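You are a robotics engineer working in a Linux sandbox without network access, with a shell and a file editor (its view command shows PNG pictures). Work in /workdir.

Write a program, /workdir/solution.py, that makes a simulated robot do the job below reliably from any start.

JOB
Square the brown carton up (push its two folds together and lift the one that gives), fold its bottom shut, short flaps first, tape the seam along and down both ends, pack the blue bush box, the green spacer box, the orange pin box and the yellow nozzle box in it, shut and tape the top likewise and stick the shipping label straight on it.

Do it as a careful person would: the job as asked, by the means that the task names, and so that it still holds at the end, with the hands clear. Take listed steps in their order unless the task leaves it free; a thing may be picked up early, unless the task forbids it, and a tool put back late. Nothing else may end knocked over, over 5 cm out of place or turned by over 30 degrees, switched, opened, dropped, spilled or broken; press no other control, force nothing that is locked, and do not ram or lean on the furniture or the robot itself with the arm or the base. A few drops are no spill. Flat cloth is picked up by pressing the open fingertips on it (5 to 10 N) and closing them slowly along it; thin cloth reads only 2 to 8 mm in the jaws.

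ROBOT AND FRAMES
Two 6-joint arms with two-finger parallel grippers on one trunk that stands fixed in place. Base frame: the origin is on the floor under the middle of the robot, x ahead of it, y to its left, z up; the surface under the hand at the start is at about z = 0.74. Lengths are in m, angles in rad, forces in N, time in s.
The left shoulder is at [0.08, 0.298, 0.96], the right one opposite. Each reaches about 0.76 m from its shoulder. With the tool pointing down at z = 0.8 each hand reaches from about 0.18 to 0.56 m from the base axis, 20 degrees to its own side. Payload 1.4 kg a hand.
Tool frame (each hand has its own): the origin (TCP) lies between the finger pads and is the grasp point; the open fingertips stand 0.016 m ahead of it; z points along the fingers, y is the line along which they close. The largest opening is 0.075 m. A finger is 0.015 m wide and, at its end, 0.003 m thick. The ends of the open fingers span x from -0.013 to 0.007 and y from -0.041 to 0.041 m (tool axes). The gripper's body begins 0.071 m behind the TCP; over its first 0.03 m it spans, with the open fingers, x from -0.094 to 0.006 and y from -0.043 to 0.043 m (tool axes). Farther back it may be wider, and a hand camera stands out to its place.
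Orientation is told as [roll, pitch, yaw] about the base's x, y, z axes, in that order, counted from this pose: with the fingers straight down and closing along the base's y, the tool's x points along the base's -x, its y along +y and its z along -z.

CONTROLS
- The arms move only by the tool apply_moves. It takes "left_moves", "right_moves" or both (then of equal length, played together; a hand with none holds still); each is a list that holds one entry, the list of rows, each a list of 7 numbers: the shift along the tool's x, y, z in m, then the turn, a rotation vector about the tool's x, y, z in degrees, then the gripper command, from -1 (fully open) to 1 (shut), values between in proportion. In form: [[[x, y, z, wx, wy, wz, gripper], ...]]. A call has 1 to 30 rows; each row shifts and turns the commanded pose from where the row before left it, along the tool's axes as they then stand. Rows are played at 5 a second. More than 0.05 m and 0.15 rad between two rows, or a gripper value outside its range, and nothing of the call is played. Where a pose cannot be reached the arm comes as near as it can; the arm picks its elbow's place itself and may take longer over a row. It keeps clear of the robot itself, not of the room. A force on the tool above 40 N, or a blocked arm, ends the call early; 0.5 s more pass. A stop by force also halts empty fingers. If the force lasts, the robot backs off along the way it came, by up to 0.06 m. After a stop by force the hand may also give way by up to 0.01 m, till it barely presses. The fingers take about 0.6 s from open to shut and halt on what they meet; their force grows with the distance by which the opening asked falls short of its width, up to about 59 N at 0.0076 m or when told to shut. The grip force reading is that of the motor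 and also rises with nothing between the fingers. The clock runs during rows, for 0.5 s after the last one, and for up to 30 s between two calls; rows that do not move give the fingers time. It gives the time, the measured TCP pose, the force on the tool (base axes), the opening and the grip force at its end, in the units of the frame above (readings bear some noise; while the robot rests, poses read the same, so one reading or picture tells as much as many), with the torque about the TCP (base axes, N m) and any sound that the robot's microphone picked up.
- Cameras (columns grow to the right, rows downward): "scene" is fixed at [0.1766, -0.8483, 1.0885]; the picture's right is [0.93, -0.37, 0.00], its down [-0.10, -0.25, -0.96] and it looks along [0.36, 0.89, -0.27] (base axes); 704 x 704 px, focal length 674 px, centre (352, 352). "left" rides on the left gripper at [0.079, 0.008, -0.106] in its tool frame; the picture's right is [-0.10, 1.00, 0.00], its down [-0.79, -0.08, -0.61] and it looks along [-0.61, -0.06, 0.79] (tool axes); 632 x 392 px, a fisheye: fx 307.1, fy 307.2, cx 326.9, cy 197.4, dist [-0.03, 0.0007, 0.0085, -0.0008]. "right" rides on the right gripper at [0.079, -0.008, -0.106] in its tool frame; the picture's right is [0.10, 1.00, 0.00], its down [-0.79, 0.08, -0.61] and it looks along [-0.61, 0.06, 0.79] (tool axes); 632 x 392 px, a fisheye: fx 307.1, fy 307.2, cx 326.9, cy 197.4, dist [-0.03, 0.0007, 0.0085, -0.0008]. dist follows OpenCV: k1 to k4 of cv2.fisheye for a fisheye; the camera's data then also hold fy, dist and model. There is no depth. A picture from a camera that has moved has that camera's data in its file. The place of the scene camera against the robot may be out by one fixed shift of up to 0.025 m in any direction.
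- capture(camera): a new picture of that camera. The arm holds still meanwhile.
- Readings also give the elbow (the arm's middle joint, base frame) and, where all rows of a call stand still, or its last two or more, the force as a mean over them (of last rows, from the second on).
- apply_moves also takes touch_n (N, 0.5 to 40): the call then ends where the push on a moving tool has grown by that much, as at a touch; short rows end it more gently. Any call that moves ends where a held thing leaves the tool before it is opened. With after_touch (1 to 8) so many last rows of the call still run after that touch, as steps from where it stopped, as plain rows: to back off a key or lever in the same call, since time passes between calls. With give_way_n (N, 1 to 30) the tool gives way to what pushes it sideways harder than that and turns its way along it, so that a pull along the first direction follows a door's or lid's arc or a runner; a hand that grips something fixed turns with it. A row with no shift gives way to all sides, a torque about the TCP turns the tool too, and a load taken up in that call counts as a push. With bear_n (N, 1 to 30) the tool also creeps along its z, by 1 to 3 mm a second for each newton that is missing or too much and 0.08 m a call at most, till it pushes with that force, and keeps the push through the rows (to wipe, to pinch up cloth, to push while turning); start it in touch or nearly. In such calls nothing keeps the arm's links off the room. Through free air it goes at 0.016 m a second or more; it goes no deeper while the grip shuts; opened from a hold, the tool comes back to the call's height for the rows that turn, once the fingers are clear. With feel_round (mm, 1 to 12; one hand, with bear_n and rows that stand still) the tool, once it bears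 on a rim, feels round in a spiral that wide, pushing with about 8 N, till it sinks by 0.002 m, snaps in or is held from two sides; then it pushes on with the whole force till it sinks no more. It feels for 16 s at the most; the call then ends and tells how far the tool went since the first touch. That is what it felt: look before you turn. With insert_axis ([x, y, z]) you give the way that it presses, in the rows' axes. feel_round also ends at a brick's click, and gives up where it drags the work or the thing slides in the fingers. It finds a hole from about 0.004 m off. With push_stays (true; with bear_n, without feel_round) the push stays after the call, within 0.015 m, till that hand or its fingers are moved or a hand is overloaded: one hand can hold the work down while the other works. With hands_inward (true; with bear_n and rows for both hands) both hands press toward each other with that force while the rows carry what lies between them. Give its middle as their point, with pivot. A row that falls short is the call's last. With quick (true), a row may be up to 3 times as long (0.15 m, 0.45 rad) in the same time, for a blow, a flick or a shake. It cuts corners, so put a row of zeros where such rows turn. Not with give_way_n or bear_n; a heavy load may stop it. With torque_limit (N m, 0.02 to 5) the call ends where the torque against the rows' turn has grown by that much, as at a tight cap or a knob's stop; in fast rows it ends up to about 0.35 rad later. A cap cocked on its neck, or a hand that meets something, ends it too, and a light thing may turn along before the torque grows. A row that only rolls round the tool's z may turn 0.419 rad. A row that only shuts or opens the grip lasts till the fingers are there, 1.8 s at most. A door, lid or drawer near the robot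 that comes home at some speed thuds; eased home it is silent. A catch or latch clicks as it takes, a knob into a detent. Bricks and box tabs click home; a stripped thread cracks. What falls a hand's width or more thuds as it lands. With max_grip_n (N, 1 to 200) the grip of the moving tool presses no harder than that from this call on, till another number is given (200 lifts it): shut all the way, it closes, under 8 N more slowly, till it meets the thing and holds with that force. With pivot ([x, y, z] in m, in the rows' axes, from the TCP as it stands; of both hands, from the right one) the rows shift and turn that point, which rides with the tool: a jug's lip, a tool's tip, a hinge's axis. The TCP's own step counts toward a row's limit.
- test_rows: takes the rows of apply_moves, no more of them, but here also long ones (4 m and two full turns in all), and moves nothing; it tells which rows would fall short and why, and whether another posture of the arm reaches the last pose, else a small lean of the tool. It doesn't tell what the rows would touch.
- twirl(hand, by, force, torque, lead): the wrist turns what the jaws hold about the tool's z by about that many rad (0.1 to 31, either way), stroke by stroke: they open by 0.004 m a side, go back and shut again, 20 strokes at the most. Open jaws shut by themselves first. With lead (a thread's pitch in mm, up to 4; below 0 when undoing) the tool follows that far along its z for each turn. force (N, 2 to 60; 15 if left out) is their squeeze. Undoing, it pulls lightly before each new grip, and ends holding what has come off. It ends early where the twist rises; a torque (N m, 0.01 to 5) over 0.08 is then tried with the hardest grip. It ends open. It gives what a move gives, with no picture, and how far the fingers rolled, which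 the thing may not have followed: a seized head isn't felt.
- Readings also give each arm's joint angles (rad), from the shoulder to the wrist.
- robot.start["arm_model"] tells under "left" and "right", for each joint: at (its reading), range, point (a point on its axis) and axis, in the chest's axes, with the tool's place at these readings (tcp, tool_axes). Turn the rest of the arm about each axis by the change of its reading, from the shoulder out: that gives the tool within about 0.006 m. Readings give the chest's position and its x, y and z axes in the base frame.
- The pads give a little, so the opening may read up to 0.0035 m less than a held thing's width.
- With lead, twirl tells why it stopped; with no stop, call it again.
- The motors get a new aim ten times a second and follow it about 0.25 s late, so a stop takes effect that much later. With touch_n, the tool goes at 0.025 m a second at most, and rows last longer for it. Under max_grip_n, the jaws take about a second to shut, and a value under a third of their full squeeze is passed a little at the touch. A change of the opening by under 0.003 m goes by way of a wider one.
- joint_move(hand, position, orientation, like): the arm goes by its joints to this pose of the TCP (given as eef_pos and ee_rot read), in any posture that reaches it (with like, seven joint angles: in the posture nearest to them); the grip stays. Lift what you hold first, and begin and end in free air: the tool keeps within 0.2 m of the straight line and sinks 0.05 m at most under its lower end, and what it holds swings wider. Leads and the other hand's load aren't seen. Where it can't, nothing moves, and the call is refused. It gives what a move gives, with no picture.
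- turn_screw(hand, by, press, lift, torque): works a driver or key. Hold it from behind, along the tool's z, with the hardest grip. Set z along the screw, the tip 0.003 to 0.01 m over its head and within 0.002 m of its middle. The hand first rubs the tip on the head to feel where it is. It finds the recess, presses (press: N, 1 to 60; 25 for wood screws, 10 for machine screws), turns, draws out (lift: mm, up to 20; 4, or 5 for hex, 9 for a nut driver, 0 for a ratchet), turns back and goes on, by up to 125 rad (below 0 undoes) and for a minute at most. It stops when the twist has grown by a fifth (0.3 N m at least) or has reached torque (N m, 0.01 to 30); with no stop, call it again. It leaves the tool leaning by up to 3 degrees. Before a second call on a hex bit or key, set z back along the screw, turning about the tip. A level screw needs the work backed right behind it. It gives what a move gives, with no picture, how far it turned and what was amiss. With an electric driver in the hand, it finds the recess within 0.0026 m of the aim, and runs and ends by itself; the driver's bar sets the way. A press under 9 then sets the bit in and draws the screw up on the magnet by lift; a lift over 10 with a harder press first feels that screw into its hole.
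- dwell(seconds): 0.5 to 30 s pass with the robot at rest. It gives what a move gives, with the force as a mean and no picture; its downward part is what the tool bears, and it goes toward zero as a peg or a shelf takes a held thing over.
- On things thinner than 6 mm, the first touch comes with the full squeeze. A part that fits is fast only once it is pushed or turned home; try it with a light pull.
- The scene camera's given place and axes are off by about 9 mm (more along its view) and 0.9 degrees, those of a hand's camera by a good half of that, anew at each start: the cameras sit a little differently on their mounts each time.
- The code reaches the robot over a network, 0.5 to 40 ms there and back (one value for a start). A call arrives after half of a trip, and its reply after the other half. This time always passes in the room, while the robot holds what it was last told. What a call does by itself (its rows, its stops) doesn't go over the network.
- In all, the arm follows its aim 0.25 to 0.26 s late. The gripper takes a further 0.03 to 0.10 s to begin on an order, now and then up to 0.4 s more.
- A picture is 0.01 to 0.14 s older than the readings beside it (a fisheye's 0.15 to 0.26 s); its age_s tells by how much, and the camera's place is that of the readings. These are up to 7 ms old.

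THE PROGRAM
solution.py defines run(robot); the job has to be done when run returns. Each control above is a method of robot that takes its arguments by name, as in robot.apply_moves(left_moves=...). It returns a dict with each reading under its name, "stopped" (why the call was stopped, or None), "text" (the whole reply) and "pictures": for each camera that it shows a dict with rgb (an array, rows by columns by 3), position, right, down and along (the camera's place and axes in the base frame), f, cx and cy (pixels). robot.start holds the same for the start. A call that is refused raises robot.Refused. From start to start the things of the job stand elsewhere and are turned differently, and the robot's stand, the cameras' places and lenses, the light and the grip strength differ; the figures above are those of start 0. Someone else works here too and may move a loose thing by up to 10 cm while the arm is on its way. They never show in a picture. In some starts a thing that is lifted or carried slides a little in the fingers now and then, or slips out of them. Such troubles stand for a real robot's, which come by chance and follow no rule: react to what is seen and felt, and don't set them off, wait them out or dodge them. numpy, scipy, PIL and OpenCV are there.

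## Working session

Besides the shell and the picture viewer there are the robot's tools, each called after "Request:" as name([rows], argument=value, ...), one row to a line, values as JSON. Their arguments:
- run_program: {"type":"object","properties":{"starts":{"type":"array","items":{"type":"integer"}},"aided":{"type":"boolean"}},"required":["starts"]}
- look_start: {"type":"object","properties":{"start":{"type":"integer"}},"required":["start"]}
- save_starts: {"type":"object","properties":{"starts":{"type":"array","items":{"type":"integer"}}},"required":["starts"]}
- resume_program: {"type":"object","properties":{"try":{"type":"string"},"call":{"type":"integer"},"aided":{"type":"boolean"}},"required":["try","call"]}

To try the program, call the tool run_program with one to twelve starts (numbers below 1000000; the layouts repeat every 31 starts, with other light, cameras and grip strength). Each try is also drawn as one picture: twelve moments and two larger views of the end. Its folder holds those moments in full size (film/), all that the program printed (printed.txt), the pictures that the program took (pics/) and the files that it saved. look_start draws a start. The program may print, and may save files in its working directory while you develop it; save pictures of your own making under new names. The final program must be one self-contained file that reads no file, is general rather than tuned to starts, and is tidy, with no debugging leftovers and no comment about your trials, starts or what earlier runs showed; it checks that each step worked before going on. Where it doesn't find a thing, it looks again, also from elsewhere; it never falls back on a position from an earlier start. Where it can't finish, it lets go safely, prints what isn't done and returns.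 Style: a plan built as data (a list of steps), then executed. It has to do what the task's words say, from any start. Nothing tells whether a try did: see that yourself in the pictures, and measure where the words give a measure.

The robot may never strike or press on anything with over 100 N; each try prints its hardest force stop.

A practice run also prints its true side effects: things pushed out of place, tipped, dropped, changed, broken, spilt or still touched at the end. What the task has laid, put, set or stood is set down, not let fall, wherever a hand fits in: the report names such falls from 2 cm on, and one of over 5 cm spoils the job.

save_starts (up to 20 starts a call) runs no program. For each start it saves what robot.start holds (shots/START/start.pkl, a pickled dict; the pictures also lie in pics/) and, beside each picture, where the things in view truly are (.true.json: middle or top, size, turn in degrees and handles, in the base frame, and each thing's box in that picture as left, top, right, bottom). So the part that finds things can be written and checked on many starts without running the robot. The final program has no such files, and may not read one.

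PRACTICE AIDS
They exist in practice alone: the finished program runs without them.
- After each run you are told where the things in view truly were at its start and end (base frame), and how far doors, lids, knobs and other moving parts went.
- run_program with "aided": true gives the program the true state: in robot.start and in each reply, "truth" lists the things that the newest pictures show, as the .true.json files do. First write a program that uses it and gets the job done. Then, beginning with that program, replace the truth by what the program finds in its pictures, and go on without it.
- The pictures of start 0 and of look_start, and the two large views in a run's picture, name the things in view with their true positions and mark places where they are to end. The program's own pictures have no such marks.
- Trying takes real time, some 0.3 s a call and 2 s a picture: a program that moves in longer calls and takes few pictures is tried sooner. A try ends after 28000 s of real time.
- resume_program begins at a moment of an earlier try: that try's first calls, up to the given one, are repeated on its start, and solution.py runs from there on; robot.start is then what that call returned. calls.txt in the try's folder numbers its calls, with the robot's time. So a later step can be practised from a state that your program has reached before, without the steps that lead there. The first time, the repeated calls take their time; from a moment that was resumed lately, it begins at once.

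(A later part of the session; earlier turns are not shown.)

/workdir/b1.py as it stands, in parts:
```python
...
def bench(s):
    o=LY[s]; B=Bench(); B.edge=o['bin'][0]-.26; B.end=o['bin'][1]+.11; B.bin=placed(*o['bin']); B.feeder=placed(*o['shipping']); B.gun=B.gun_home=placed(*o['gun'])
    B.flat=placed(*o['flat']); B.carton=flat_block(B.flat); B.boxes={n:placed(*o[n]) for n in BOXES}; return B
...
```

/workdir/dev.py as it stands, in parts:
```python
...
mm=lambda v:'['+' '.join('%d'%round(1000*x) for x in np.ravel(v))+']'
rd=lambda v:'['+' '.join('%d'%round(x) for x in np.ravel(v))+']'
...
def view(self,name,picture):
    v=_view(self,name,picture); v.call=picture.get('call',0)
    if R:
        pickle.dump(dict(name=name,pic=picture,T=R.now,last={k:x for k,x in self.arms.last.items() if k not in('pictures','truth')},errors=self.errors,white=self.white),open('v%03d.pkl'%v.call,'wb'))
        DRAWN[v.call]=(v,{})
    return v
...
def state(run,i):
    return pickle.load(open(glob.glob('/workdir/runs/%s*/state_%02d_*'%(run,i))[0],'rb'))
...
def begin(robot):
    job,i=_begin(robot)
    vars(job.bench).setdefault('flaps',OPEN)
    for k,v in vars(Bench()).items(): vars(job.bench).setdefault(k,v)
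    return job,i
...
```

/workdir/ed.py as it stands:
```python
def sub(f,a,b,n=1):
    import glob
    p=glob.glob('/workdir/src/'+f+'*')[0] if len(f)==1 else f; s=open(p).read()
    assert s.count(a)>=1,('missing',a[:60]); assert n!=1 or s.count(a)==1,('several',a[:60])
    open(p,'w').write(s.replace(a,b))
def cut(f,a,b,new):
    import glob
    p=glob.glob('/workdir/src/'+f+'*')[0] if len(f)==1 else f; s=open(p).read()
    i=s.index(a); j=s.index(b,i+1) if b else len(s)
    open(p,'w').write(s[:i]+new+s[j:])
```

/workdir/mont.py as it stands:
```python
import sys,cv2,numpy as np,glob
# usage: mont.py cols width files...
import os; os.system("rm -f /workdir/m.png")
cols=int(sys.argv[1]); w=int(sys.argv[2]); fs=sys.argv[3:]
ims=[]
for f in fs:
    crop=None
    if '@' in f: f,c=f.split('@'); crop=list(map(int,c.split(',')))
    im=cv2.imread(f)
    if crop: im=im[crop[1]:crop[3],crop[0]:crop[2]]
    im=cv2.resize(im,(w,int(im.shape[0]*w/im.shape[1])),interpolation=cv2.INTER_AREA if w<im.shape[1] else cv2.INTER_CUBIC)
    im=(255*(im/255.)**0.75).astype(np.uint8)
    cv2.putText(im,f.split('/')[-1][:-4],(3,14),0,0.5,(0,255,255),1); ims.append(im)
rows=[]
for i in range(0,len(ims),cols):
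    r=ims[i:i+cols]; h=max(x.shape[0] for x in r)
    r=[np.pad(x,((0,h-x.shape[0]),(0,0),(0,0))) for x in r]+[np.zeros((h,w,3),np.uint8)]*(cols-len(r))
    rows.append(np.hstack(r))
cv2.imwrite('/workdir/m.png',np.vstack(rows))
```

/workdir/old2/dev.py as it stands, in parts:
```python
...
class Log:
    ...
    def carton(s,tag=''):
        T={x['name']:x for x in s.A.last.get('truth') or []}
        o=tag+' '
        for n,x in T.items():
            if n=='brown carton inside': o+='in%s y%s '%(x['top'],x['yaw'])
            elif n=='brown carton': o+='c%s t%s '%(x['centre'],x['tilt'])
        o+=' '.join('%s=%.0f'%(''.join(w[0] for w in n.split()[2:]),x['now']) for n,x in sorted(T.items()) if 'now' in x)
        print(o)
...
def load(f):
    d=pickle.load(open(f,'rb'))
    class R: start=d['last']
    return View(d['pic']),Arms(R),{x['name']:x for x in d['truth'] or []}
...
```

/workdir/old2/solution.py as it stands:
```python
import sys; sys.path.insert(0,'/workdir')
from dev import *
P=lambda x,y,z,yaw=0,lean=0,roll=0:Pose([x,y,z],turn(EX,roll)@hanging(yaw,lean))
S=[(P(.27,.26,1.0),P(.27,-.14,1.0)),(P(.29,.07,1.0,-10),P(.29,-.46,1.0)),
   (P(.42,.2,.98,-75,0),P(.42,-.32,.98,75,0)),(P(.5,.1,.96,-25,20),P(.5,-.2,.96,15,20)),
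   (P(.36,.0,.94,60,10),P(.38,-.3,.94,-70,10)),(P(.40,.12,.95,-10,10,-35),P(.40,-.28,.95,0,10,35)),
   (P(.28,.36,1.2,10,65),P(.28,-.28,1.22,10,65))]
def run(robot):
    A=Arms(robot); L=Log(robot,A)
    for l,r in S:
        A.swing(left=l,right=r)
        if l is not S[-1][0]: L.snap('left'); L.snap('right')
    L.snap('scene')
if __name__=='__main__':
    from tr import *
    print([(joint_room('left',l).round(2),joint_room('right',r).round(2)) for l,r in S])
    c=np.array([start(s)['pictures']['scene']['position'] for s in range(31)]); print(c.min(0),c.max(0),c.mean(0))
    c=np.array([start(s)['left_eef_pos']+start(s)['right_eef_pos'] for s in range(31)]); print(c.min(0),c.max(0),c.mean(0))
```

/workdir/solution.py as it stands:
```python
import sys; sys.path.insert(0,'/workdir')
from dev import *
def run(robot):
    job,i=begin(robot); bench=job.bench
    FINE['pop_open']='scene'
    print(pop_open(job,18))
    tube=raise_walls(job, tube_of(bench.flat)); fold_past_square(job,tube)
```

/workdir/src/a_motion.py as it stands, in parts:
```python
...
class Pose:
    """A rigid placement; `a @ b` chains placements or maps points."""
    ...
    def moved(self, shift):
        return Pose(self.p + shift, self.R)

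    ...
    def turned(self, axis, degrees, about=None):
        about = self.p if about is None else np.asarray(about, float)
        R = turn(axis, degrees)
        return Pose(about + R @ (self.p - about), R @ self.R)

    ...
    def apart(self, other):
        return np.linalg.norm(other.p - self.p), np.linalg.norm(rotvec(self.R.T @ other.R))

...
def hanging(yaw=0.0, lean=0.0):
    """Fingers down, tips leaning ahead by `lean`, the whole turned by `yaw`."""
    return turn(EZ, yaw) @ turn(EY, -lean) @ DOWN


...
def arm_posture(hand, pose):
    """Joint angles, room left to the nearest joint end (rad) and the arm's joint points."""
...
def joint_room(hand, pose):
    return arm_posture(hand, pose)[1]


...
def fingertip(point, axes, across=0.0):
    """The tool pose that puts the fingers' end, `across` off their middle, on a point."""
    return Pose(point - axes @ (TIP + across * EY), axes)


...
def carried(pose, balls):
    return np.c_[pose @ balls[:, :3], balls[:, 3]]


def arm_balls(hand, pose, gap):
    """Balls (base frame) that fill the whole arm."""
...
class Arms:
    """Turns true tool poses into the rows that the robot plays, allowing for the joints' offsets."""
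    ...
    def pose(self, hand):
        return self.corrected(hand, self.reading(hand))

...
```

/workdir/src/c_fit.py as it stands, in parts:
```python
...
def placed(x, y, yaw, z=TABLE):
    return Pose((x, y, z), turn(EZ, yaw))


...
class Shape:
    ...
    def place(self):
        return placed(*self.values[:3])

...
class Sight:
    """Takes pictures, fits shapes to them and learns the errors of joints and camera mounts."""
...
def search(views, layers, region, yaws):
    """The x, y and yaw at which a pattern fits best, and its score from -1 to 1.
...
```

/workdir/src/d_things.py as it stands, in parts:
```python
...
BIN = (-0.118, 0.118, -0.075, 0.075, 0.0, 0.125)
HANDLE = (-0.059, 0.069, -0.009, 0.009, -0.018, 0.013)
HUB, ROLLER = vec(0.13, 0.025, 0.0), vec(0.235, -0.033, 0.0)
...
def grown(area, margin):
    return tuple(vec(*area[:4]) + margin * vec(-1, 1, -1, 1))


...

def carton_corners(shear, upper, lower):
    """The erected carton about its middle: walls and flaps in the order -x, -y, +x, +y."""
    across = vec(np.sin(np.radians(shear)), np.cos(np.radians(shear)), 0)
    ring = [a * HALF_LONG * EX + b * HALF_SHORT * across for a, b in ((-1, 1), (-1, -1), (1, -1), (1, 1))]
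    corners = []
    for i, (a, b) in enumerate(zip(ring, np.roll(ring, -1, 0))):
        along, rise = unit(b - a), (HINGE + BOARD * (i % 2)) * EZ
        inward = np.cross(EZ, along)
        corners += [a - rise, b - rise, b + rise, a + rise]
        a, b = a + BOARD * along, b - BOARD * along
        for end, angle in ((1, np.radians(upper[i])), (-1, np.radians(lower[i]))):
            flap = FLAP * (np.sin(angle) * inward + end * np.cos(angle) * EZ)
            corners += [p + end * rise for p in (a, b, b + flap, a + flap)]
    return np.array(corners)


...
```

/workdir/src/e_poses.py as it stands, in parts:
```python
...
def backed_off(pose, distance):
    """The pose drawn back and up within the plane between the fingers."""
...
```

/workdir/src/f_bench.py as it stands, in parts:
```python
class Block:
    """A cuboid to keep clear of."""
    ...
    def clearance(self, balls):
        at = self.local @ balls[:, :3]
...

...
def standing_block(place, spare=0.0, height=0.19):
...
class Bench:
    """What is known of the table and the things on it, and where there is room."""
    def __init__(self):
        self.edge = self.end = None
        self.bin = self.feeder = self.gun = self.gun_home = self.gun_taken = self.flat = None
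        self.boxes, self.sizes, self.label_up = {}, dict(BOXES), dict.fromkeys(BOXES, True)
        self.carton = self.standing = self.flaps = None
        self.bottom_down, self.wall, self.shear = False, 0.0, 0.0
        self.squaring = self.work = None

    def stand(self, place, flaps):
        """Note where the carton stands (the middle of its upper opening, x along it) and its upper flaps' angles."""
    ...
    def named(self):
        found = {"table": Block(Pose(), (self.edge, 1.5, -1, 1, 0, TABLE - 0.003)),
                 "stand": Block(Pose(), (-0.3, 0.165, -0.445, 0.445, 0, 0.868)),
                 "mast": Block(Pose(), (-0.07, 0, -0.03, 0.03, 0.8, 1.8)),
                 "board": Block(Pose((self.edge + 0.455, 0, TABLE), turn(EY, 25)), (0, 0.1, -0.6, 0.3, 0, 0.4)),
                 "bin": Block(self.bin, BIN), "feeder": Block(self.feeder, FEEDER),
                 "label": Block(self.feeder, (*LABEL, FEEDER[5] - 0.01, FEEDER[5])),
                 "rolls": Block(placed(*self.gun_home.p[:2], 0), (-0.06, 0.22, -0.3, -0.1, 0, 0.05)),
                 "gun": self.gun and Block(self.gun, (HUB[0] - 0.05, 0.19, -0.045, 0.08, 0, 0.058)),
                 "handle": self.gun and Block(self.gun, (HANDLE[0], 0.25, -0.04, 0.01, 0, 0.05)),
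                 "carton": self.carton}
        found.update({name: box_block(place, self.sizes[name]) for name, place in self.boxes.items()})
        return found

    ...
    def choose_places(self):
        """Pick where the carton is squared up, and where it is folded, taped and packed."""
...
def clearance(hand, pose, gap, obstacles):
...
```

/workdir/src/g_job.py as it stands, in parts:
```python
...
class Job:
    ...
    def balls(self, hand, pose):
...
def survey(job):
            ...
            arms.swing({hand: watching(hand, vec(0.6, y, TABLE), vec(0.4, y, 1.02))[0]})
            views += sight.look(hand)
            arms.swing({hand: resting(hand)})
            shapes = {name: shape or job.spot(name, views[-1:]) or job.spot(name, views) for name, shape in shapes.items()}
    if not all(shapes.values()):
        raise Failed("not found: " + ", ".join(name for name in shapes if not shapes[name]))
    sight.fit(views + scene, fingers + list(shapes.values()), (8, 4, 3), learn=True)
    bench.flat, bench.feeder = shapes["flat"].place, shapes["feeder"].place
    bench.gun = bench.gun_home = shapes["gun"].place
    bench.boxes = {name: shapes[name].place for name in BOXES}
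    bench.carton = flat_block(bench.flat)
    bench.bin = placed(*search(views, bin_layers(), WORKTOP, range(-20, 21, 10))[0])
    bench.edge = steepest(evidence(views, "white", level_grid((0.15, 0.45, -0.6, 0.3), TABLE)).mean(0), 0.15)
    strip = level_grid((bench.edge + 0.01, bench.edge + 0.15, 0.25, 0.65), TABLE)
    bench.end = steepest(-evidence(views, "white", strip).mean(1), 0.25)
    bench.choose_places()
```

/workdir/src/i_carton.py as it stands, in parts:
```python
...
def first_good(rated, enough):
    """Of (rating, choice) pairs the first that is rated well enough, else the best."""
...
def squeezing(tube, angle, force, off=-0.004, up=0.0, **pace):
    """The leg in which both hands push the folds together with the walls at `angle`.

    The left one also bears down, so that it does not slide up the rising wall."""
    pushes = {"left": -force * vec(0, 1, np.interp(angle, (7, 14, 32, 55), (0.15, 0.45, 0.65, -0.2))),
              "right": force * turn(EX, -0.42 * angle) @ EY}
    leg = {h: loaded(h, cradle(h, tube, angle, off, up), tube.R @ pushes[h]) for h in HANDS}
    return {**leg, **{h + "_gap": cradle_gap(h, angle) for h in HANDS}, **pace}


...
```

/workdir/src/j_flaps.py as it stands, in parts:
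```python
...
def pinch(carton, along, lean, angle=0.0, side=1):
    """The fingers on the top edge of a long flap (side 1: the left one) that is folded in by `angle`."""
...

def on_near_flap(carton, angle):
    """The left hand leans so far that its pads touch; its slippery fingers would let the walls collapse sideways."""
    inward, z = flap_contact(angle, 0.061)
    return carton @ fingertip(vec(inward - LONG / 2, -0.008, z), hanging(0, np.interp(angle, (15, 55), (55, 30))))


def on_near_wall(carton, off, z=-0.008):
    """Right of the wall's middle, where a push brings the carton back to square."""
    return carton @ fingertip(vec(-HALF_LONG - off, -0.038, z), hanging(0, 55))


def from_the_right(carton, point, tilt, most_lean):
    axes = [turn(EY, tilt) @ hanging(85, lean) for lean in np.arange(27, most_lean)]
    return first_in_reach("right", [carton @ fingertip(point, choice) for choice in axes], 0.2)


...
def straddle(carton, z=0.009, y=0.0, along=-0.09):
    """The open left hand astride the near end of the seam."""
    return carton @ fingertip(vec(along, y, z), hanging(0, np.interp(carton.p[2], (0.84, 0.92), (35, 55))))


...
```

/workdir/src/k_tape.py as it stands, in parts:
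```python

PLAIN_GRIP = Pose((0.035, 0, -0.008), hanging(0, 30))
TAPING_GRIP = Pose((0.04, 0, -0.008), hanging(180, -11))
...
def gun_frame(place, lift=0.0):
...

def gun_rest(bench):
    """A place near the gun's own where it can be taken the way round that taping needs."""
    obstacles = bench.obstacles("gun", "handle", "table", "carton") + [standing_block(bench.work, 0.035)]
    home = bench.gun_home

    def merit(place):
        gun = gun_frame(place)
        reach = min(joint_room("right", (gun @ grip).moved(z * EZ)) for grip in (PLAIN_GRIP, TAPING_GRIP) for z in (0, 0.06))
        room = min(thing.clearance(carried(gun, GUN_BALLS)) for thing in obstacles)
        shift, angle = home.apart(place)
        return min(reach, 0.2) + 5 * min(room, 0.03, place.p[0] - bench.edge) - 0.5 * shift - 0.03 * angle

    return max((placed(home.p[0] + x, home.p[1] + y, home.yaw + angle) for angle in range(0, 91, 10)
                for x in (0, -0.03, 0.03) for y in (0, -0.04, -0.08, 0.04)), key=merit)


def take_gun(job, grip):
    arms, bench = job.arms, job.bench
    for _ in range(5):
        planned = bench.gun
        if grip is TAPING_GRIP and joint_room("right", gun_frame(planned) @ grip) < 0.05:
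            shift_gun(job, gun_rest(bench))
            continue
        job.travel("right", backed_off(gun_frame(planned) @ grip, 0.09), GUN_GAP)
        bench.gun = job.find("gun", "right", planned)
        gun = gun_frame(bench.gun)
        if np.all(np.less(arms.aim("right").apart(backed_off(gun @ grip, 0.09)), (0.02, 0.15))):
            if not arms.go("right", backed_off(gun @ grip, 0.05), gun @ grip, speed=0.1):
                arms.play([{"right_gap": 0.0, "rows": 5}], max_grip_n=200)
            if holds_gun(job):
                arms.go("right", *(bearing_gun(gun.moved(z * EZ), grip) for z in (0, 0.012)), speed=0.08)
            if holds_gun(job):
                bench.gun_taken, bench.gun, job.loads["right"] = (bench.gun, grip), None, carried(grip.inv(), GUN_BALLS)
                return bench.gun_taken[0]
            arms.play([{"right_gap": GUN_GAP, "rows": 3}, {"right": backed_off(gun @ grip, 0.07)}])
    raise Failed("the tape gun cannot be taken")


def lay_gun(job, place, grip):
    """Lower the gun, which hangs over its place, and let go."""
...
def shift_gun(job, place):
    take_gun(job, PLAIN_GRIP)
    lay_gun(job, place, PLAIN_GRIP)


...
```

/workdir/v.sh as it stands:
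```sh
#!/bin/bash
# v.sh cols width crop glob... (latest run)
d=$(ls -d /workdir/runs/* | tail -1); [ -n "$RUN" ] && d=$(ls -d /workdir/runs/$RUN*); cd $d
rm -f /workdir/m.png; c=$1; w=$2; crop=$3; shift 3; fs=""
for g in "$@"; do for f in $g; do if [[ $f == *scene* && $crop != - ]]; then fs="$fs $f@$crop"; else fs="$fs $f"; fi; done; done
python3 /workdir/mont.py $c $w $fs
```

```bash
cd /workdir && S='s/\|([lr]) \[([-0-9 ]*)\]/\1\2/g'; grep "pop_open\|raise_w" runs/095_start17/log.txt | grep -v " scene$" | sed -E "$S; s/ t[0-9]+ [a-z_]+:[0-9]+>[a-z_]*:[0-9]+//; s/ in\[[-0-9 ]*\]//" | cut -c1-150; python3 -c "
from dev import *
j=state('092_start17',2)[0]; B=j.bench; P=j.arms.pose('left'); b=j.balls('left',P); print(B.bin.yaw, B.named()['bin'].clearance(b), mm(P@vec(.09,0,-.118)), mm(P@WRIST),rd(np.degrees(arm_posture('left',P)[0])))
j=state('092_start55',6)[0]; B=j.bench
for g in (PLAIN_GRIP,TAPING_GRIP):
  for pl in (B.gun,placed(.59,-.673,6)): print([round(joint_room('right',backed_off(gun_frame(pl)@g,d)),2) for d in (0,.05,.09)])
"; grep -h "fit red" runs/08[03]*/log.txt runs/092*/log.txt | awk '{print $(NF-1)}' | sort | uniq -c | head -12 | tr '\n' ' '
```

```text
#69 l420 -116 766 F[5 -5 1] w26.0 r309 -508 767 F[0 1 1] w26.0 c[387 -223 742] t0 y-105.0 rw=2
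#71 l418 -123 768 F[-4 7 4] w13.8 r311 -501 767 F[-2 -3 5] w13.8 c[388 -223 743] t1 y-106.0 rw=2
#73 l416 -127 767 F[-1 8 3] w14.3 r312 -497 769 F[-1 -9 4] w14.6 c[388 -223 742] t0 y-106.0 rw=2
#75 l417 -125 768 F[9 3 0] w14.8 r310 -497 777 F[-2 -9 -1] w14.8 c[388 -222 742] t0 y-106.0 rw=4
#77 l418 -125 769 F[9 10 1] w15.1 r308 -493 786 F[-4 -15 -1] w15.3 c[388 -220 742] t0 y-107.0 rw=7
#79 l418 -121 767 F[9 10 7] w14.8 r306 -490 806 F[-3 -13 1] w15.1 c[388 -220 742] t0 y-107.0 rw=14
#81 l418 -118 766 F[9 8 5] w14.6 r308 -484 829 F[-4 -14 2] w14.8 c[388 -220 742] t0 y-107.0 rw=22
#83 l420 -112 765 F[5 6 5] w3.9 r314 -470 858 F[-3 -8 2] w32.5 c[388 -221 742] t0 y-107.0 rw=31
#85 l420 -113 769 F[-3 8 2] w2.6 r318 -454 881 F[0 -8 2] w32.2 c[388 -220 742] t0 y-107.0 rw=40
#87 l421 -113 773 F[8 0 1] w2.6 r324 -432 901 F[0 -8 4] w32.0 c[389 -219 742] t0 y-107.0 rw=50
#89 l420 -113 784 F[7 -2 -2] w2.6 r327 -418 910 F[1 -6 0] w32.0 c[390 -215 742] t0 y-107.0 rw=55
#90 l421 -109 793 F[-4 7 1] w2.6 r335 -395 921 F[-1 -5 4] w32.0 c[391 -210 742] t0 y-107.0 rw=63
#91 l422 -104 797 F[2 5 0] w2.6 r343 -366 932 F[-2 -9 13] w31.7 c[391 -210 742] t0 y-106.0 rw=74
#92 l423 -98 799 F[8 0 -1] w2.6 r350 -340 938 F[0 -5 13] w31.2 c[391 -210 742] t0 y-106.0 rw=84
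#93 l425 -85 903 F[-6 4 -1] w2.9 r346 -374 935 F[-1 -2 9] w31.5 c[389 -226 742] t0 y-105.0 rw=77
0.0 0.0140845044420543 [291 188 821] [326 167 958] [27 17 143 -33 88 -2]
[np.float64(-1.04), np.float64(-0.96), np.float64(-0.96)]
[np.float64(-1.3), np.float64(-1.22), np.float64(-1.21)]
[np.float64(-1.04), np.float64(-1.06), np.float64(-1.14)]
[np.float64(-1.3), np.float64(-1.32), np.float64(-1.39)]
      1 a0.33       1 a0.37       1 a0.43       2 a0.51       2 a0.52       4 a0.53       6 a0.54       2 a0.55       2 a0.56       5 a0.57       2 a0.58       4 a0.59 
```

```bash
cd /workdir && sed -i 's/(7, 14, 32, 55), (0.15, 0.45, 0.65, -0.2)/(7, 14, 32, 43, 55), (0.15, 0.45, 0.65, 0.6, 0)/' src/i_carton.py; sed -n 100,193p src/k_tape.py; python3 -c "
from dev import *
B=pickle.load(open('benches.pk','rb')); print(type(B), len(B))
for k,b in (B.items() if isinstance(B,dict) else enumerate(B)):
    b=getattr(b,'bench',b); g=gun_frame(b.gun_home)
    print(k,'%.2f'%b.edge,mm(g.p[:2]),round(g.yaw),'%.2f %.2f'%(joint_room('right',g@PLAIN_GRIP),joint_room('right',g@TAPING_GRIP)),end=' | ')
"
```

```text
def return_gun(job):
    bench = job.bench
    for _ in range(3):
        if np.all(np.less(bench.gun.apart(bench.gun_home), (0.015, 0.15))):
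            return
        shift_gun(job, bench.gun_home)
        bench.gun = job.find("gun", "right", bench.gun)
    raise Failed("the tape gun does not lie in its place")


def seen_grip(job, grip):
    """How the gun truly sits in the fingers."""
    def slid(v):
        return Pose(R=turn(EY, v[2])) @ grip.inv() @ Pose((v[0], 0, v[1]))

    corners = gun_corners()
    shape = Shape(lambda v: slid(v) @ corners, GUN_PARTS, (0, 0, 0), (0.01, 0.001, 6), "right")
    job.sight.fit(job.sight.look("left", "scene"), [shape], (30, 15, 6, 3))
    return slid(shape.values).inv() if shape.agreement > 0.4 else grip


def roll_tape(job, way, grip, allowances):
    """Lead the roller along its way. For each push, `allowances` keeps what makes up for the arm's give
    across that push and for where the card was met along it. Card that is felt early shifts the rest of the way."""
    arms, carton, early = job.arms, job.bench.standing, np.zeros(3)
    for along, z, tilt, ahead, up in way:
        gun, push = gun_on(carton, along, z, tilt).moved(early), carton.R @ vec(ahead, 0, up)
        shift = allowances.get((ahead, up), allowances[0, 0])
        if arms.go("right", bearing_gun(gun.moved(shift), grip, push), speed=0.06) or not holds_gun(job):
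            raise Failed("the tape gun was held up")
        miss = gun @ ROLLER - arms.pose("right") @ grip.inv() @ ROLLER
        inward = np.outer(push, push) / max(push @ push, 1)
        shift = (np.eye(3) - inward) @ (shift + 0.7 * miss) + inward @ (allowances[0, 0] - miss)
        allowances[ahead, up] = np.clip(shift, -0.025, 0.025)
        if ahead == FEELING and miss @ push > 0:
            early = -inward @ miss


def lay_strip(job):
    """Tape up the far end, along the seam and down the near end, while the left hand keeps the carton down."""
    arms, carton = job.arms, job.bench.standing
    place = take_gun(job, TAPING_GRIP)
    job.travel("right", bearing_gun(gun_on(carton, *UP_FAR_END[0][:3]), TAPING_GRIP))
    grip, allowances = seen_grip(job, TAPING_GRIP), {(0, 0): np.zeros(3)}
    roll_tape(job, UP_FAR_END, grip, allowances)
    grip = seen_grip(job, grip)
    roll_tape(job, FAR_HALF, grip, allowances)
    hold = carton @ fingertip(vec(0.03, 0.055, 2 * BOARD), hanging(-45, 37))
    aside = hold.moved(carton.R @ vec(-0.04, 0.12, 0.04))
    arms.play([{"left": straddle(carton)}, {"left": straddle(carton).ahead(-0.03)},
               {"left": straddle(carton, 0.02, 0.14).ahead(-0.03), "left_gap": 0.0}, {"left": aside}], speed=0.12)
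    roll_tape(job, NEAR_HALF, grip, allowances)
    arms.go("left", hold.moved(0.03 * EZ), speed=0.12)
    arms.bear("left", hold, -15 * EZ)
    roll_tape(job, DOWN_NEAR_END + TEAR_OFF, grip, allowances)
    arms.go("left", hold, hold.moved(0.03 * EZ), aside, speed=0.12)
    job.travel("right", bearing_gun(gun_frame(place, 0.05), grip))
    lay_gun(job, place, grip)


def tape_contrast(views, carton, point, outward):
    """How many times as strongly coloured the seam is there as the card beside it; None where it is not seen."""
    row = carton @ (point + np.outer((-0.05, -0.04, 0.04, 0.05, -0.012, -0.004, 0.004, 0.012), EY))
    for view in sorted(views, key=lambda v: -unit(v.pose.p - row[0]) @ carton.R @ outward):
        pixels = view.project(row)
        clear, colour = sample(view.hidden, pixels, 1) == 0, sample(view.saturation * view.value, pixels)
        if unit(view.pose.p - row[0]) @ carton.R @ outward > 0.15 and clear[:4].sum() > 1 and clear[4:].sum() > 1:
            return np.median(colour[4:][clear[4:]]) / max(np.median(colour[:4][clear[:4]]), 0.01)
    return None


def is_taped(job):
    """Look at the seam and both ends, from further places as long as a stretch is hidden."""
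    bench, views = job.bench, []
    for left, right in (((-0.17, 0.06, 0.09), (0.22, -0.15, 0.06)), ((-0.12, 0.12, 0.15), (0.14, -0.13, 0.14))):
        for h, place in zip(HANDS, (left, right)):
            target = bench.standing @ vec(-0.05 * SIDE[h], 0, 0)
            job.travel(h, watching(h, target, bench.standing @ place)[0], OPENING)
        views += job.sight.look(*HANDS, "scene")
        find_carton(job, SHUT, SPRUNG[-1], views=views)
        contrasts = [tape_contrast(views, bench.standing, *spot) for spot in SEAM]
        if None not in contrasts:
            break
    return min(bench.flaps[1::2]) > 75 and all(contrast > 1.15 for contrast in contrasts if contrast is not None)


def tape_seam(job):
    for attempt in range(3):
        if attempt:
            fold_flaps(job)
        lay_strip(job)
        if is_taped(job):
            return
    raise Failed("the tape does not cover the seam")
<class 'dict'> 31
0 0.26 [387 -484] 11 1.01 -0.33 | 1 0.21 [330 -536] 11 0.96 -0.11 | 2 0.26 [389 -484] 11 1.02 -0.32 | 3 0.31 [438 -470] 10 1.19 -0.44 | 4 0.26 [395 -596] 4 1.17 -0.25 | 5 0.31 [441 -626] 11 0.90 -0.13 | 6 0.26 [426 -571] 5 1.19 -0.32 | 7 0.26 [446 -651] 16 0.55 -0.01 | 8 0.26 [401 -591] 32 0.82 0.25 | 9 0.26 [381 -508] 2 1.03 -0.43 | 10 0.21 [337 -640] 12 0.99 0.09 | 11 0.26 [382 -512] 6 1.06 -0.35 | 12 0.26 [389 -575] 12 1.13 -0.13 | 13 0.21 [393 -655] 10 0.98 -0.04 | 14 0.31 [382 -554] 4 1.19 -0.30 | 15 0.26 [396 -642] 21 0.89 0.15 | 16 0.26 [421 -623] 17 0.96 0.00 | 17 0.21 [333 -667] 4 1.07 -0.02 | 18 0.31 [489 -596] -8 0.80 -0.59 | 19 0.26 [447 -659] 8 0.54 -0.15 | 20 0.26 [430 -617] 11 1.03 -0.14 | 21 0.21 [337 -582] 10 1.10 -0.04 | 22 0.36 [503 -627] -1 0.33 -0.44 | 23 0.31 [421 -497] 5 1.18 -0.45 | 24 0.36 [500 -650] 6 0.09 -0.27 | 25 0.26 [387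 -531] 10 1.15 -0.23 | 26 0.36 [449 -589] 10 1.09 -0.23 | 27 0.21 [382 -600] 1 1.18 -0.27 | 28 0.31 [492 -526] 26 1.01 -0.10 | 29 0.31 [424 -638] 3 1.01 -0.23 | 30 0.31 [450 -613] 18 0.87 -0.04 | 
```

```bash
cd /workdir && cat > mv.py <<'EOF'
import glob,pickle,sys,numpy as np
# when did things move?  mv.py RUN name
for r in sys.argv[2:]:
  for d in sorted(glob.glob('/workdir/runs/'+r+'*')):
    last=None;o=[]
    for f in sorted(glob.glob(d+'/v*.pkl'),key=lambda f:int(f.split('/v')[-1][:-4])):
        T=pickle.load(open(f,'rb'))['T']
        for n,x in T.items():
            if sys.argv[1] in n:
                p=np.array(x['centre'])
                if last is None or np.linalg.norm(p-last)>.01: o.append('#%s %s y%d'%(f.split('/v')[-1][:-4],np.round(p*1000).astype(int),x['yaw'])); last=p
    print(d[14:],*o[:4])
EOF
python3 mv.py gun 080_start55 083_start55 092_start55; python3 -c "
import json,glob
for s in (24,22,55):
  for f in glob.glob('shots/%d/pics/*true.json'%s):
    d=json.load(open(f)); d=d if isinstance(d,list) else d.get('things',d)
    print(s,[(x['name'],x['centre']) for x in d if 'tape' in x['name']])
"; RUN=092_start55 ./v.sh 2 632 - o006* o243*
```

```text
080_start55
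083_start55
092_start55 #127 [ 690 -627  769] y6
24 []
24 []
24 []
22 []
22 []
22 []
```

View /workdir/m.png

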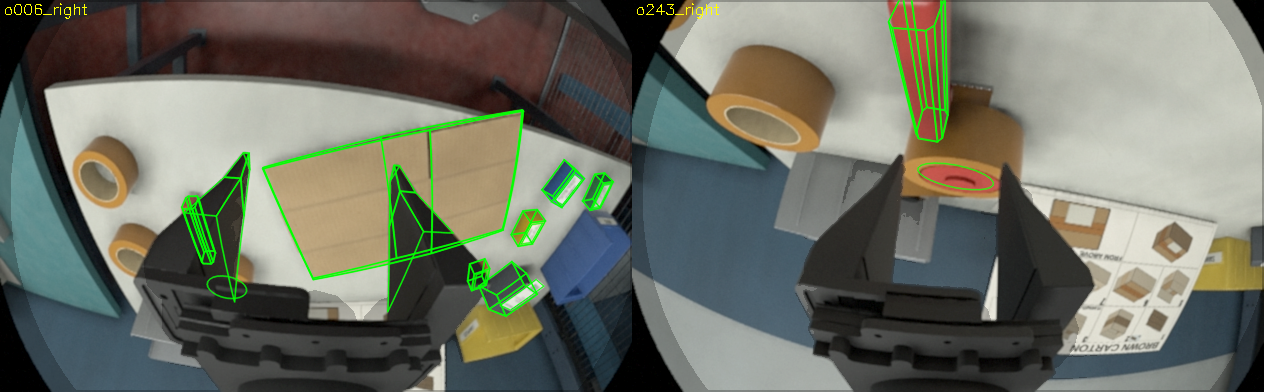

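```bash
cd /workdir && cat > t.py <<'EOF'
from dev import *
L={}
for f in sorted(glob.glob('runs/*/state_*.pk')):
    s=int(f.split('start')[1].split('/')[0])%31
    try: j,i,n,T=pickle.load(open(f,'rb'))
    except Exception: continue
    d=L.setdefault(s,{})
    if hasattr(j,'bench') and getattr(j.bench,'gun_home',None): d['gun']=mm(j.bench.gun_home.p[:2])+'%d'%j.bench.gun_home.yaw; d['e']='%.2f'%j.bench.edge
    for k,x in T.items():
        if 'roll' in k: d[k[0]]=mm(x['centre'][:2]); sz=(k,x['size'])
for s in sorted(L): print(s,*[k[0]+v for k,v in sorted(L[s].items())],end=' | ')
print(sz)
EOF
python3 t.py
```

```text
0 e0.26 g[391 -486]11 l[590 -650] s[400 -660] | 1 e0.21 g[333 -540]10 l[540 -700] s[350 -710] | 2 e0.26 g[386 -488]10 l[590 -650] s[400 -660] | 3 e0.31 g[444 -485]11 l[640 -650] s[450 -660] | 4 e0.26 g[401 -597]4 l[590 -800] s[400 -810] | 5 e0.31 g[432 -642]10 l[640 -800] s[450 -810] | 6 e0.26 g[413 -593]1 l[590 -800] s[400 -810] | 13 e0.21 g[400 -661]10 l[540 -800] s[350 -810] | 14 e0.25 g[370 -577]3 l[590 -750] s[400 -760] | 15 e0.27 g[406 -633]22 l[590 -800] s[400 -810] | 17 e0.21 g[343 -676]5 l[540 -800] s[350 -810] | 19 e0.26 g[435 -677]6 | 21 e0.21 g[346 -587]11 l[540 -750] s[350 -760] | 22 e0.36 g[507 -624]-1 l[690 -800] s[500 -810] | 24 e0.35 g[583 -658]5 s[500 -810] | 26 e0.36 g[452 -588]10 s[500 -810] | 29 e0.30 g[423 -641]3 l[640 -800] s[450 -810] | ('small parcel tape roll', [0.11, 0.11, 0.048])
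```

```bash
cd /workdir && cat > e.py <<'EOF'
from ed import *
sub('j','def on_near_flap','''def is_tall(carton):
    """Whether it stands on open flaps, which leaves the left hand room to lean further over the robot's stand."""
    return carton.p[2] > TABLE + HALF_TUBE


def on_near_flap''')
sub('j','(15, 55), (55, 30))','(15, 55), (55 if is_tall(carton) else 40, 30))')
cut('j','    """Right of the wall','def from_the_right','''    """A push right of the wall's middle brings the open carton back to square."""
    y, lean = (-0.038, 55) if is_tall(carton) else (-0.008, 31)
    return carton @ fingertip(vec(-HALF_LONG - off, y, z), hanging(0, lean))


''')
sub('j','np.interp(carton.p[2], (0.84, 0.92), (35, 55))','55 if is_tall(carton) else 35')
sub('k','PLAIN_GRIP = Pose((0.035, 0, -0.008), hanging(0, 30))','PLAIN_GRIPS = [Pose((along, 0, -0.008), hanging(0, lean)) for along, lean in ((0.035, 30), (0.035, 45), (0, 47), (-0.035, 47))]')
cut('k','def gun_rest','def take_gun','''def gun_reach(grip, *places):
    return min(joint_room("right", backed_off(gun_frame(place) @ grip, distance)) for place in places for distance in (0, 0.07))


def gun_rest(bench):
    """A place near the gun where it can be taken the way round that taping needs."""
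    obstacles = bench.obstacles("gun", "handle", "table", "carton") + [standing_block(bench.work, 0.035)]

    def merit(place):
        reach = min(gun_reach(grip, place) for grip in (PLAIN_GRIPS[0], TAPING_GRIP))
        room = min(thing.clearance(carried(gun_frame(place), GUN_BALLS)) for thing in obstacles)
        shift, angle = bench.gun.apart(place)
        return min(reach, 0.2) + 5 * min(room, 0.03, place.p[0] - bench.edge) - 0.5 * shift - 0.03 * angle

    return max((bench.gun.moved(vec(x, y, 0)).turned(EZ, angle) for angle in range(0, 91, 10)
                for x in (0, -0.03, 0.03, -0.07, -0.12, -0.17) for y in (0, -0.04, -0.08, 0.04, 0.08)), key=merit)


''')
sub('k','''                return bench.gun_taken[0]''','''                bench.gun_home = bench.gun_home or bench.gun_taken[0]
                return bench.gun_taken[0]''')
sub('k','''    take_gun(job, PLAIN_GRIP)
    lay_gun(job, place, PLAIN_GRIP)''','''    grip = first_good(((gun_reach(grip, job.bench.gun, place), grip) for grip in PLAIN_GRIPS), 0.15)[1]
    take_gun(job, grip)
    lay_gun(job, place, grip)''')
sub('f','''Block(placed(*self.gun_home.p[:2], 0), (-0.06, 0.22, -0.3, -0.1, 0, 0.05))''','Block(self.roll, ROLLS)')
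sub('f','self.bin = self.feeder =','self.bin = self.roll = self.feeder =')
sub('d','HANDLE = ','ROLLS = (-0.055, 0.25, -0.15, 0.06, 0.0, 0.05)\nHANDLE = ')
sub('d','def carton_corners','''def roll_layers():
    spot = (0, 0, 0, 0)
    return [("tape", 0.04, 1, grown(spot, 0.05)), ("tape", 0.04, -1, grown(spot, 0.08), grown(spot, 0.06))]


def carton_corners''')
sub('g','bench.gun = bench.gun_home = shapes','bench.gun = shapes')
sub('g','    bench.choose_places()','''    bench.roll = placed(*search(views, roll_layers(), (bench.edge, bench.edge + 0.28, -0.95, bench.gun.p[1]), [0])[0])
    bench.choose_places()''')
sub('dev.py',"    for k,v in vars(Bench()).items()","    if job.bench.edge and not getattr(job.bench,'roll',None): job.bench.roll=placed(job.bench.edge+.14,job.bench.gun_home.p[1]-.16,0)\n    for k,v in vars(Bench()).items()")
EOF
python3 e.py; grep -n "PLAIN_GRIP\b\|gun_home" src/*.py | cut -c1-110; cat > t.py <<'EOF'
from dev import *
for r in (13,17,19,21,29,36,37,55):
    j=state('092_start%d'%r,1)[0]; B=j.bench; V=[]
    for f in sorted(glob.glob('runs/092_start%d/v0[01]*.pkl'%r)):
        d=pickle.load(open(f,'rb'))
        class X: start=dict(d['last'],pictures={})
        S=Sight(Arms(X)); S.white=d['white']; S.errors=j.sight.errors; S.arms.offsets={h:S.errors[S.SLOTS[h]][:6] for h in HANDS}
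        V.append(S.view(d['name'],d['pic']))
    v,sc=search(V, roll_layers(), (B.edge, B.edge + 0.28, -0.95, B.gun.p[1]), [0]); B.roll=placed(*v)
    t=time.time(); p=gun_rest(B); print(r,mm(v[:2]),round(sc,2),mm(B.gun.p[:2]),mm(p.p[:2]),round(p.yaw),[round(float(gun_reach(g,B.gun,p)),2) for g in PLAIN_GRIPS],round(gun_reach(TAPING_GRIP,p),2),round(time.time()-t,1))
st=B.named()['stand']
for z in (.84,.924):
  C=placed(.40,-.12,-28,z)
  print([round(float(st.clearance(arm_balls('left',p,0.))),3) for p in (on_near_wall(C,.025),on_near_wall(C,.003),on_near_flap(C,-8),straddle(C),pinch(C,*HOLD,56))])
EOF
python3 t.py
```

```text
src/f_bench.py:52:        self.bin = self.roll = self.feeder = self.gun = self.gun_home = self.gun_taken = sel
src/k_tape.py:83:                bench.gun_home = bench.gun_home or bench.gun_taken[0]
src/k_tape.py:107:        if np.all(np.less(bench.gun.apart(bench.gun_home), (0.015, 0.15))):
src/k_tape.py:109:        shift_gun(job, bench.gun_home)
src/m_label.py:164:    if bench.gun_home and not bench.gun and holds_gun(job):
13 [358 -767] 0.46 [400 -661] [400 -621] 30 [0.64, 0.66, 0.53, 0.42] 0.27 0.2
17 [358 -779] 0.42 [343 -676] [343 -636] 25 [0.7, 0.61, 0.47, 0.35] 0.3 0.2
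19 [386 -764] 0.44 [435 -677] [405 -637] 26 [0.48, 0.73, 0.61, 0.5] 0.22 0.2
21 [356 -701] 0.47 [346 -587] [316 -587] 22 [0.81, 0.69, 0.53, 0.39] 0.22 0.2
29 [440 -758] 0.52 [423 -641] [423 -601] 33 [0.63, 0.67, 0.55, 0.43] 0.26 0.2
36 [440 -755] 0.5 [432 -642] [402 -602] 30 [0.7, 0.7, 0.57, 0.45] 0.24 0.2
37 [380 -755] 0.46 [413 -593] [413 -593] 32 [0.69, 0.7, 0.57, 0.46] 0.24 0.2
55 [476 -761] 0.41 [583 -658] [463 -618] 36 [-1.04, -0.28, 0.17, 0.36] 0.28 0.2
[0.016, 0.016, 0.05, 0.028, 0.019]
[0.034, 0.034, 0.05, 0.05, 0.05]
```

```bash
cd /workdir && cat > e.py <<'EOF'
from ed import *
cut('d','    return [("tape", 0.04, 1, grown(spot','\n\n\ndef carton_corners','''    return [("tape", 0.048, 1, grown(spot, 0.05), grown(spot, 0.036)), ("tape", 0.048, -1, grown(spot, 0.026))]''')
EOF
python3 e.py; python3 t.py | cut -c1-60; grep -A32 "^def search" src/c_fit.py; grep -n '"tape"' src/b_camera.py
```

```text
13 [356 -806] 0.38 [400 -661] [400 -661] 30 [0.49, 0.54, 0.4
17 [358 -809] 0.42 [343 -676] [343 -676] 25 [0.56, 0.54, 0.4
19 [458 -710] 0.33 [435 -677] [365 -597] 26 [0.48, 0.7, 0.57
21 [362 -752] 0.34 [346 -587] [346 -587] 32 [0.67, 0.54, 0.3
29 [442 -812] 0.35 [423 -641] [423 -641] 33 [0.48, 0.54, 0.4
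36 [506 -677] 0.33 [432 -642] [402 -602] 50 [0.38, 0.21, 0.0
37 [470 -752] 0.3 [413 -593] [413 -593] 32 [0.69, 0.7, 0.57,
55 [538 -683] 0.33 [583 -658] [463 -578] 36 [-1.04, -0.28, 0
[0.016, 0.016, 0.05, 0.028, 0.019]
[0.034, 0.034, 0.05, 0.05, 0.05]
def search(views, layers, region, yaws):
    """The x, y and yaw at which a pattern fits best, and its score from -1 to 1.

    Each layer gives a colour, a height, a weight and a rectangle, less a second one if there is one."""
    half = int(1.42 * max(np.abs(layer[3]).max() for layer in layers) / CELL) + 1
    patch = level_grid((-half * CELL, (half + 0.5) * CELL) * 2, 0)
    maps = [evidence(views, colour, level_grid(region, TABLE + z)) for colour, z, *_ in layers]
    best = (-1.0, None)
    for yaw in yaws:
        x, y, _ = (patch @ turn(EZ, yaw)).transpose(2, 0, 1)
        score = 0
        for seen, (_, _, weight, *areas) in zip(maps, layers):
            kernel = np.logical_xor.reduce([(x > x0) & (x < x1) & (y > y0) & (y < y1) for x0, x1, y0, y1 in areas])
            score = score + weight * cv2.filter2D(seen, -1, kernel / kernel.sum(), borderType=cv2.BORDER_CONSTANT)
        row, column = np.unravel_index(np.argmax(score), score.shape)
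        best = max(best, (score.max() / sum(abs(layer[2]) for layer in layers),
                          (region[0] + column * CELL, region[2] + row * CELL, yaw)))
    return best[::-1]
4:COLOURS = {"card": (23, 45, 0.17, 1), "tape": (24, 40, 0.56, 1), "orange": (12, 27, 0.45, 1),
```

```bash
cd /workdir && cat > e.py <<'EOF'
from ed import *
cut('d','    return [("tape", 0.048, 1, grown(spot','\n\n\ndef carton_corners','''    return [("tape", 0.048, 1, grown(spot, 0.05), grown(spot, 0.036)), ("tape", 0.048, -0.8, grown(spot, 0.026)),
            ("tape", 0.0, 0.5, grown(spot, 0.05)), ("tape", 0.024, -1, grown(spot, 0.1), grown(spot, 0.075))]''')
sub('g','-0.95, bench.gun.p[1]), [0])','-0.95, bench.gun.p[1] - 0.1), [0])')
EOF
python3 e.py; python3 t.py | cut -c1-90
```

```text
13 [356 -812] 0.37 [400 -661] [400 -661] 30 [0.49, 0.54, 0.44, 0.33] 0.33 0.2
17 [358 -812] 0.35 [343 -676] [343 -676] 25 [0.56, 0.54, 0.41, 0.31] 0.35 0.2
19 [386 -815] 0.3 [435 -677] [405 -677] 26 [0.42, 0.56, 0.48, 0.38] 0.27 0.2
21 [362 -755] 0.35 [346 -587] [346 -587] 32 [0.67, 0.54, 0.38, 0.26] 0.34 0.2
29 [446 -815] 0.4 [423 -641] [423 -641] 33 [0.48, 0.54, 0.44, 0.33] 0.32 0.2
36 [446 -809] 0.34 [432 -642] [432 -642] 30 [0.5, 0.62, 0.54, 0.44] 0.25 0.2
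37 [388 -821] 0.36 [413 -593] [413 -593] 32 [0.69, 0.7, 0.57, 0.46] 0.24 0.2
55 [479 -821] 0.33 [583 -658] [463 -618] 36 [-1.04, -0.28, 0.17, 0.36] 0.28 0.2
[0.016, 0.016, 0.05, 0.028, 0.019]
[0.034, 0.034, 0.05, 0.05, 0.05]
```

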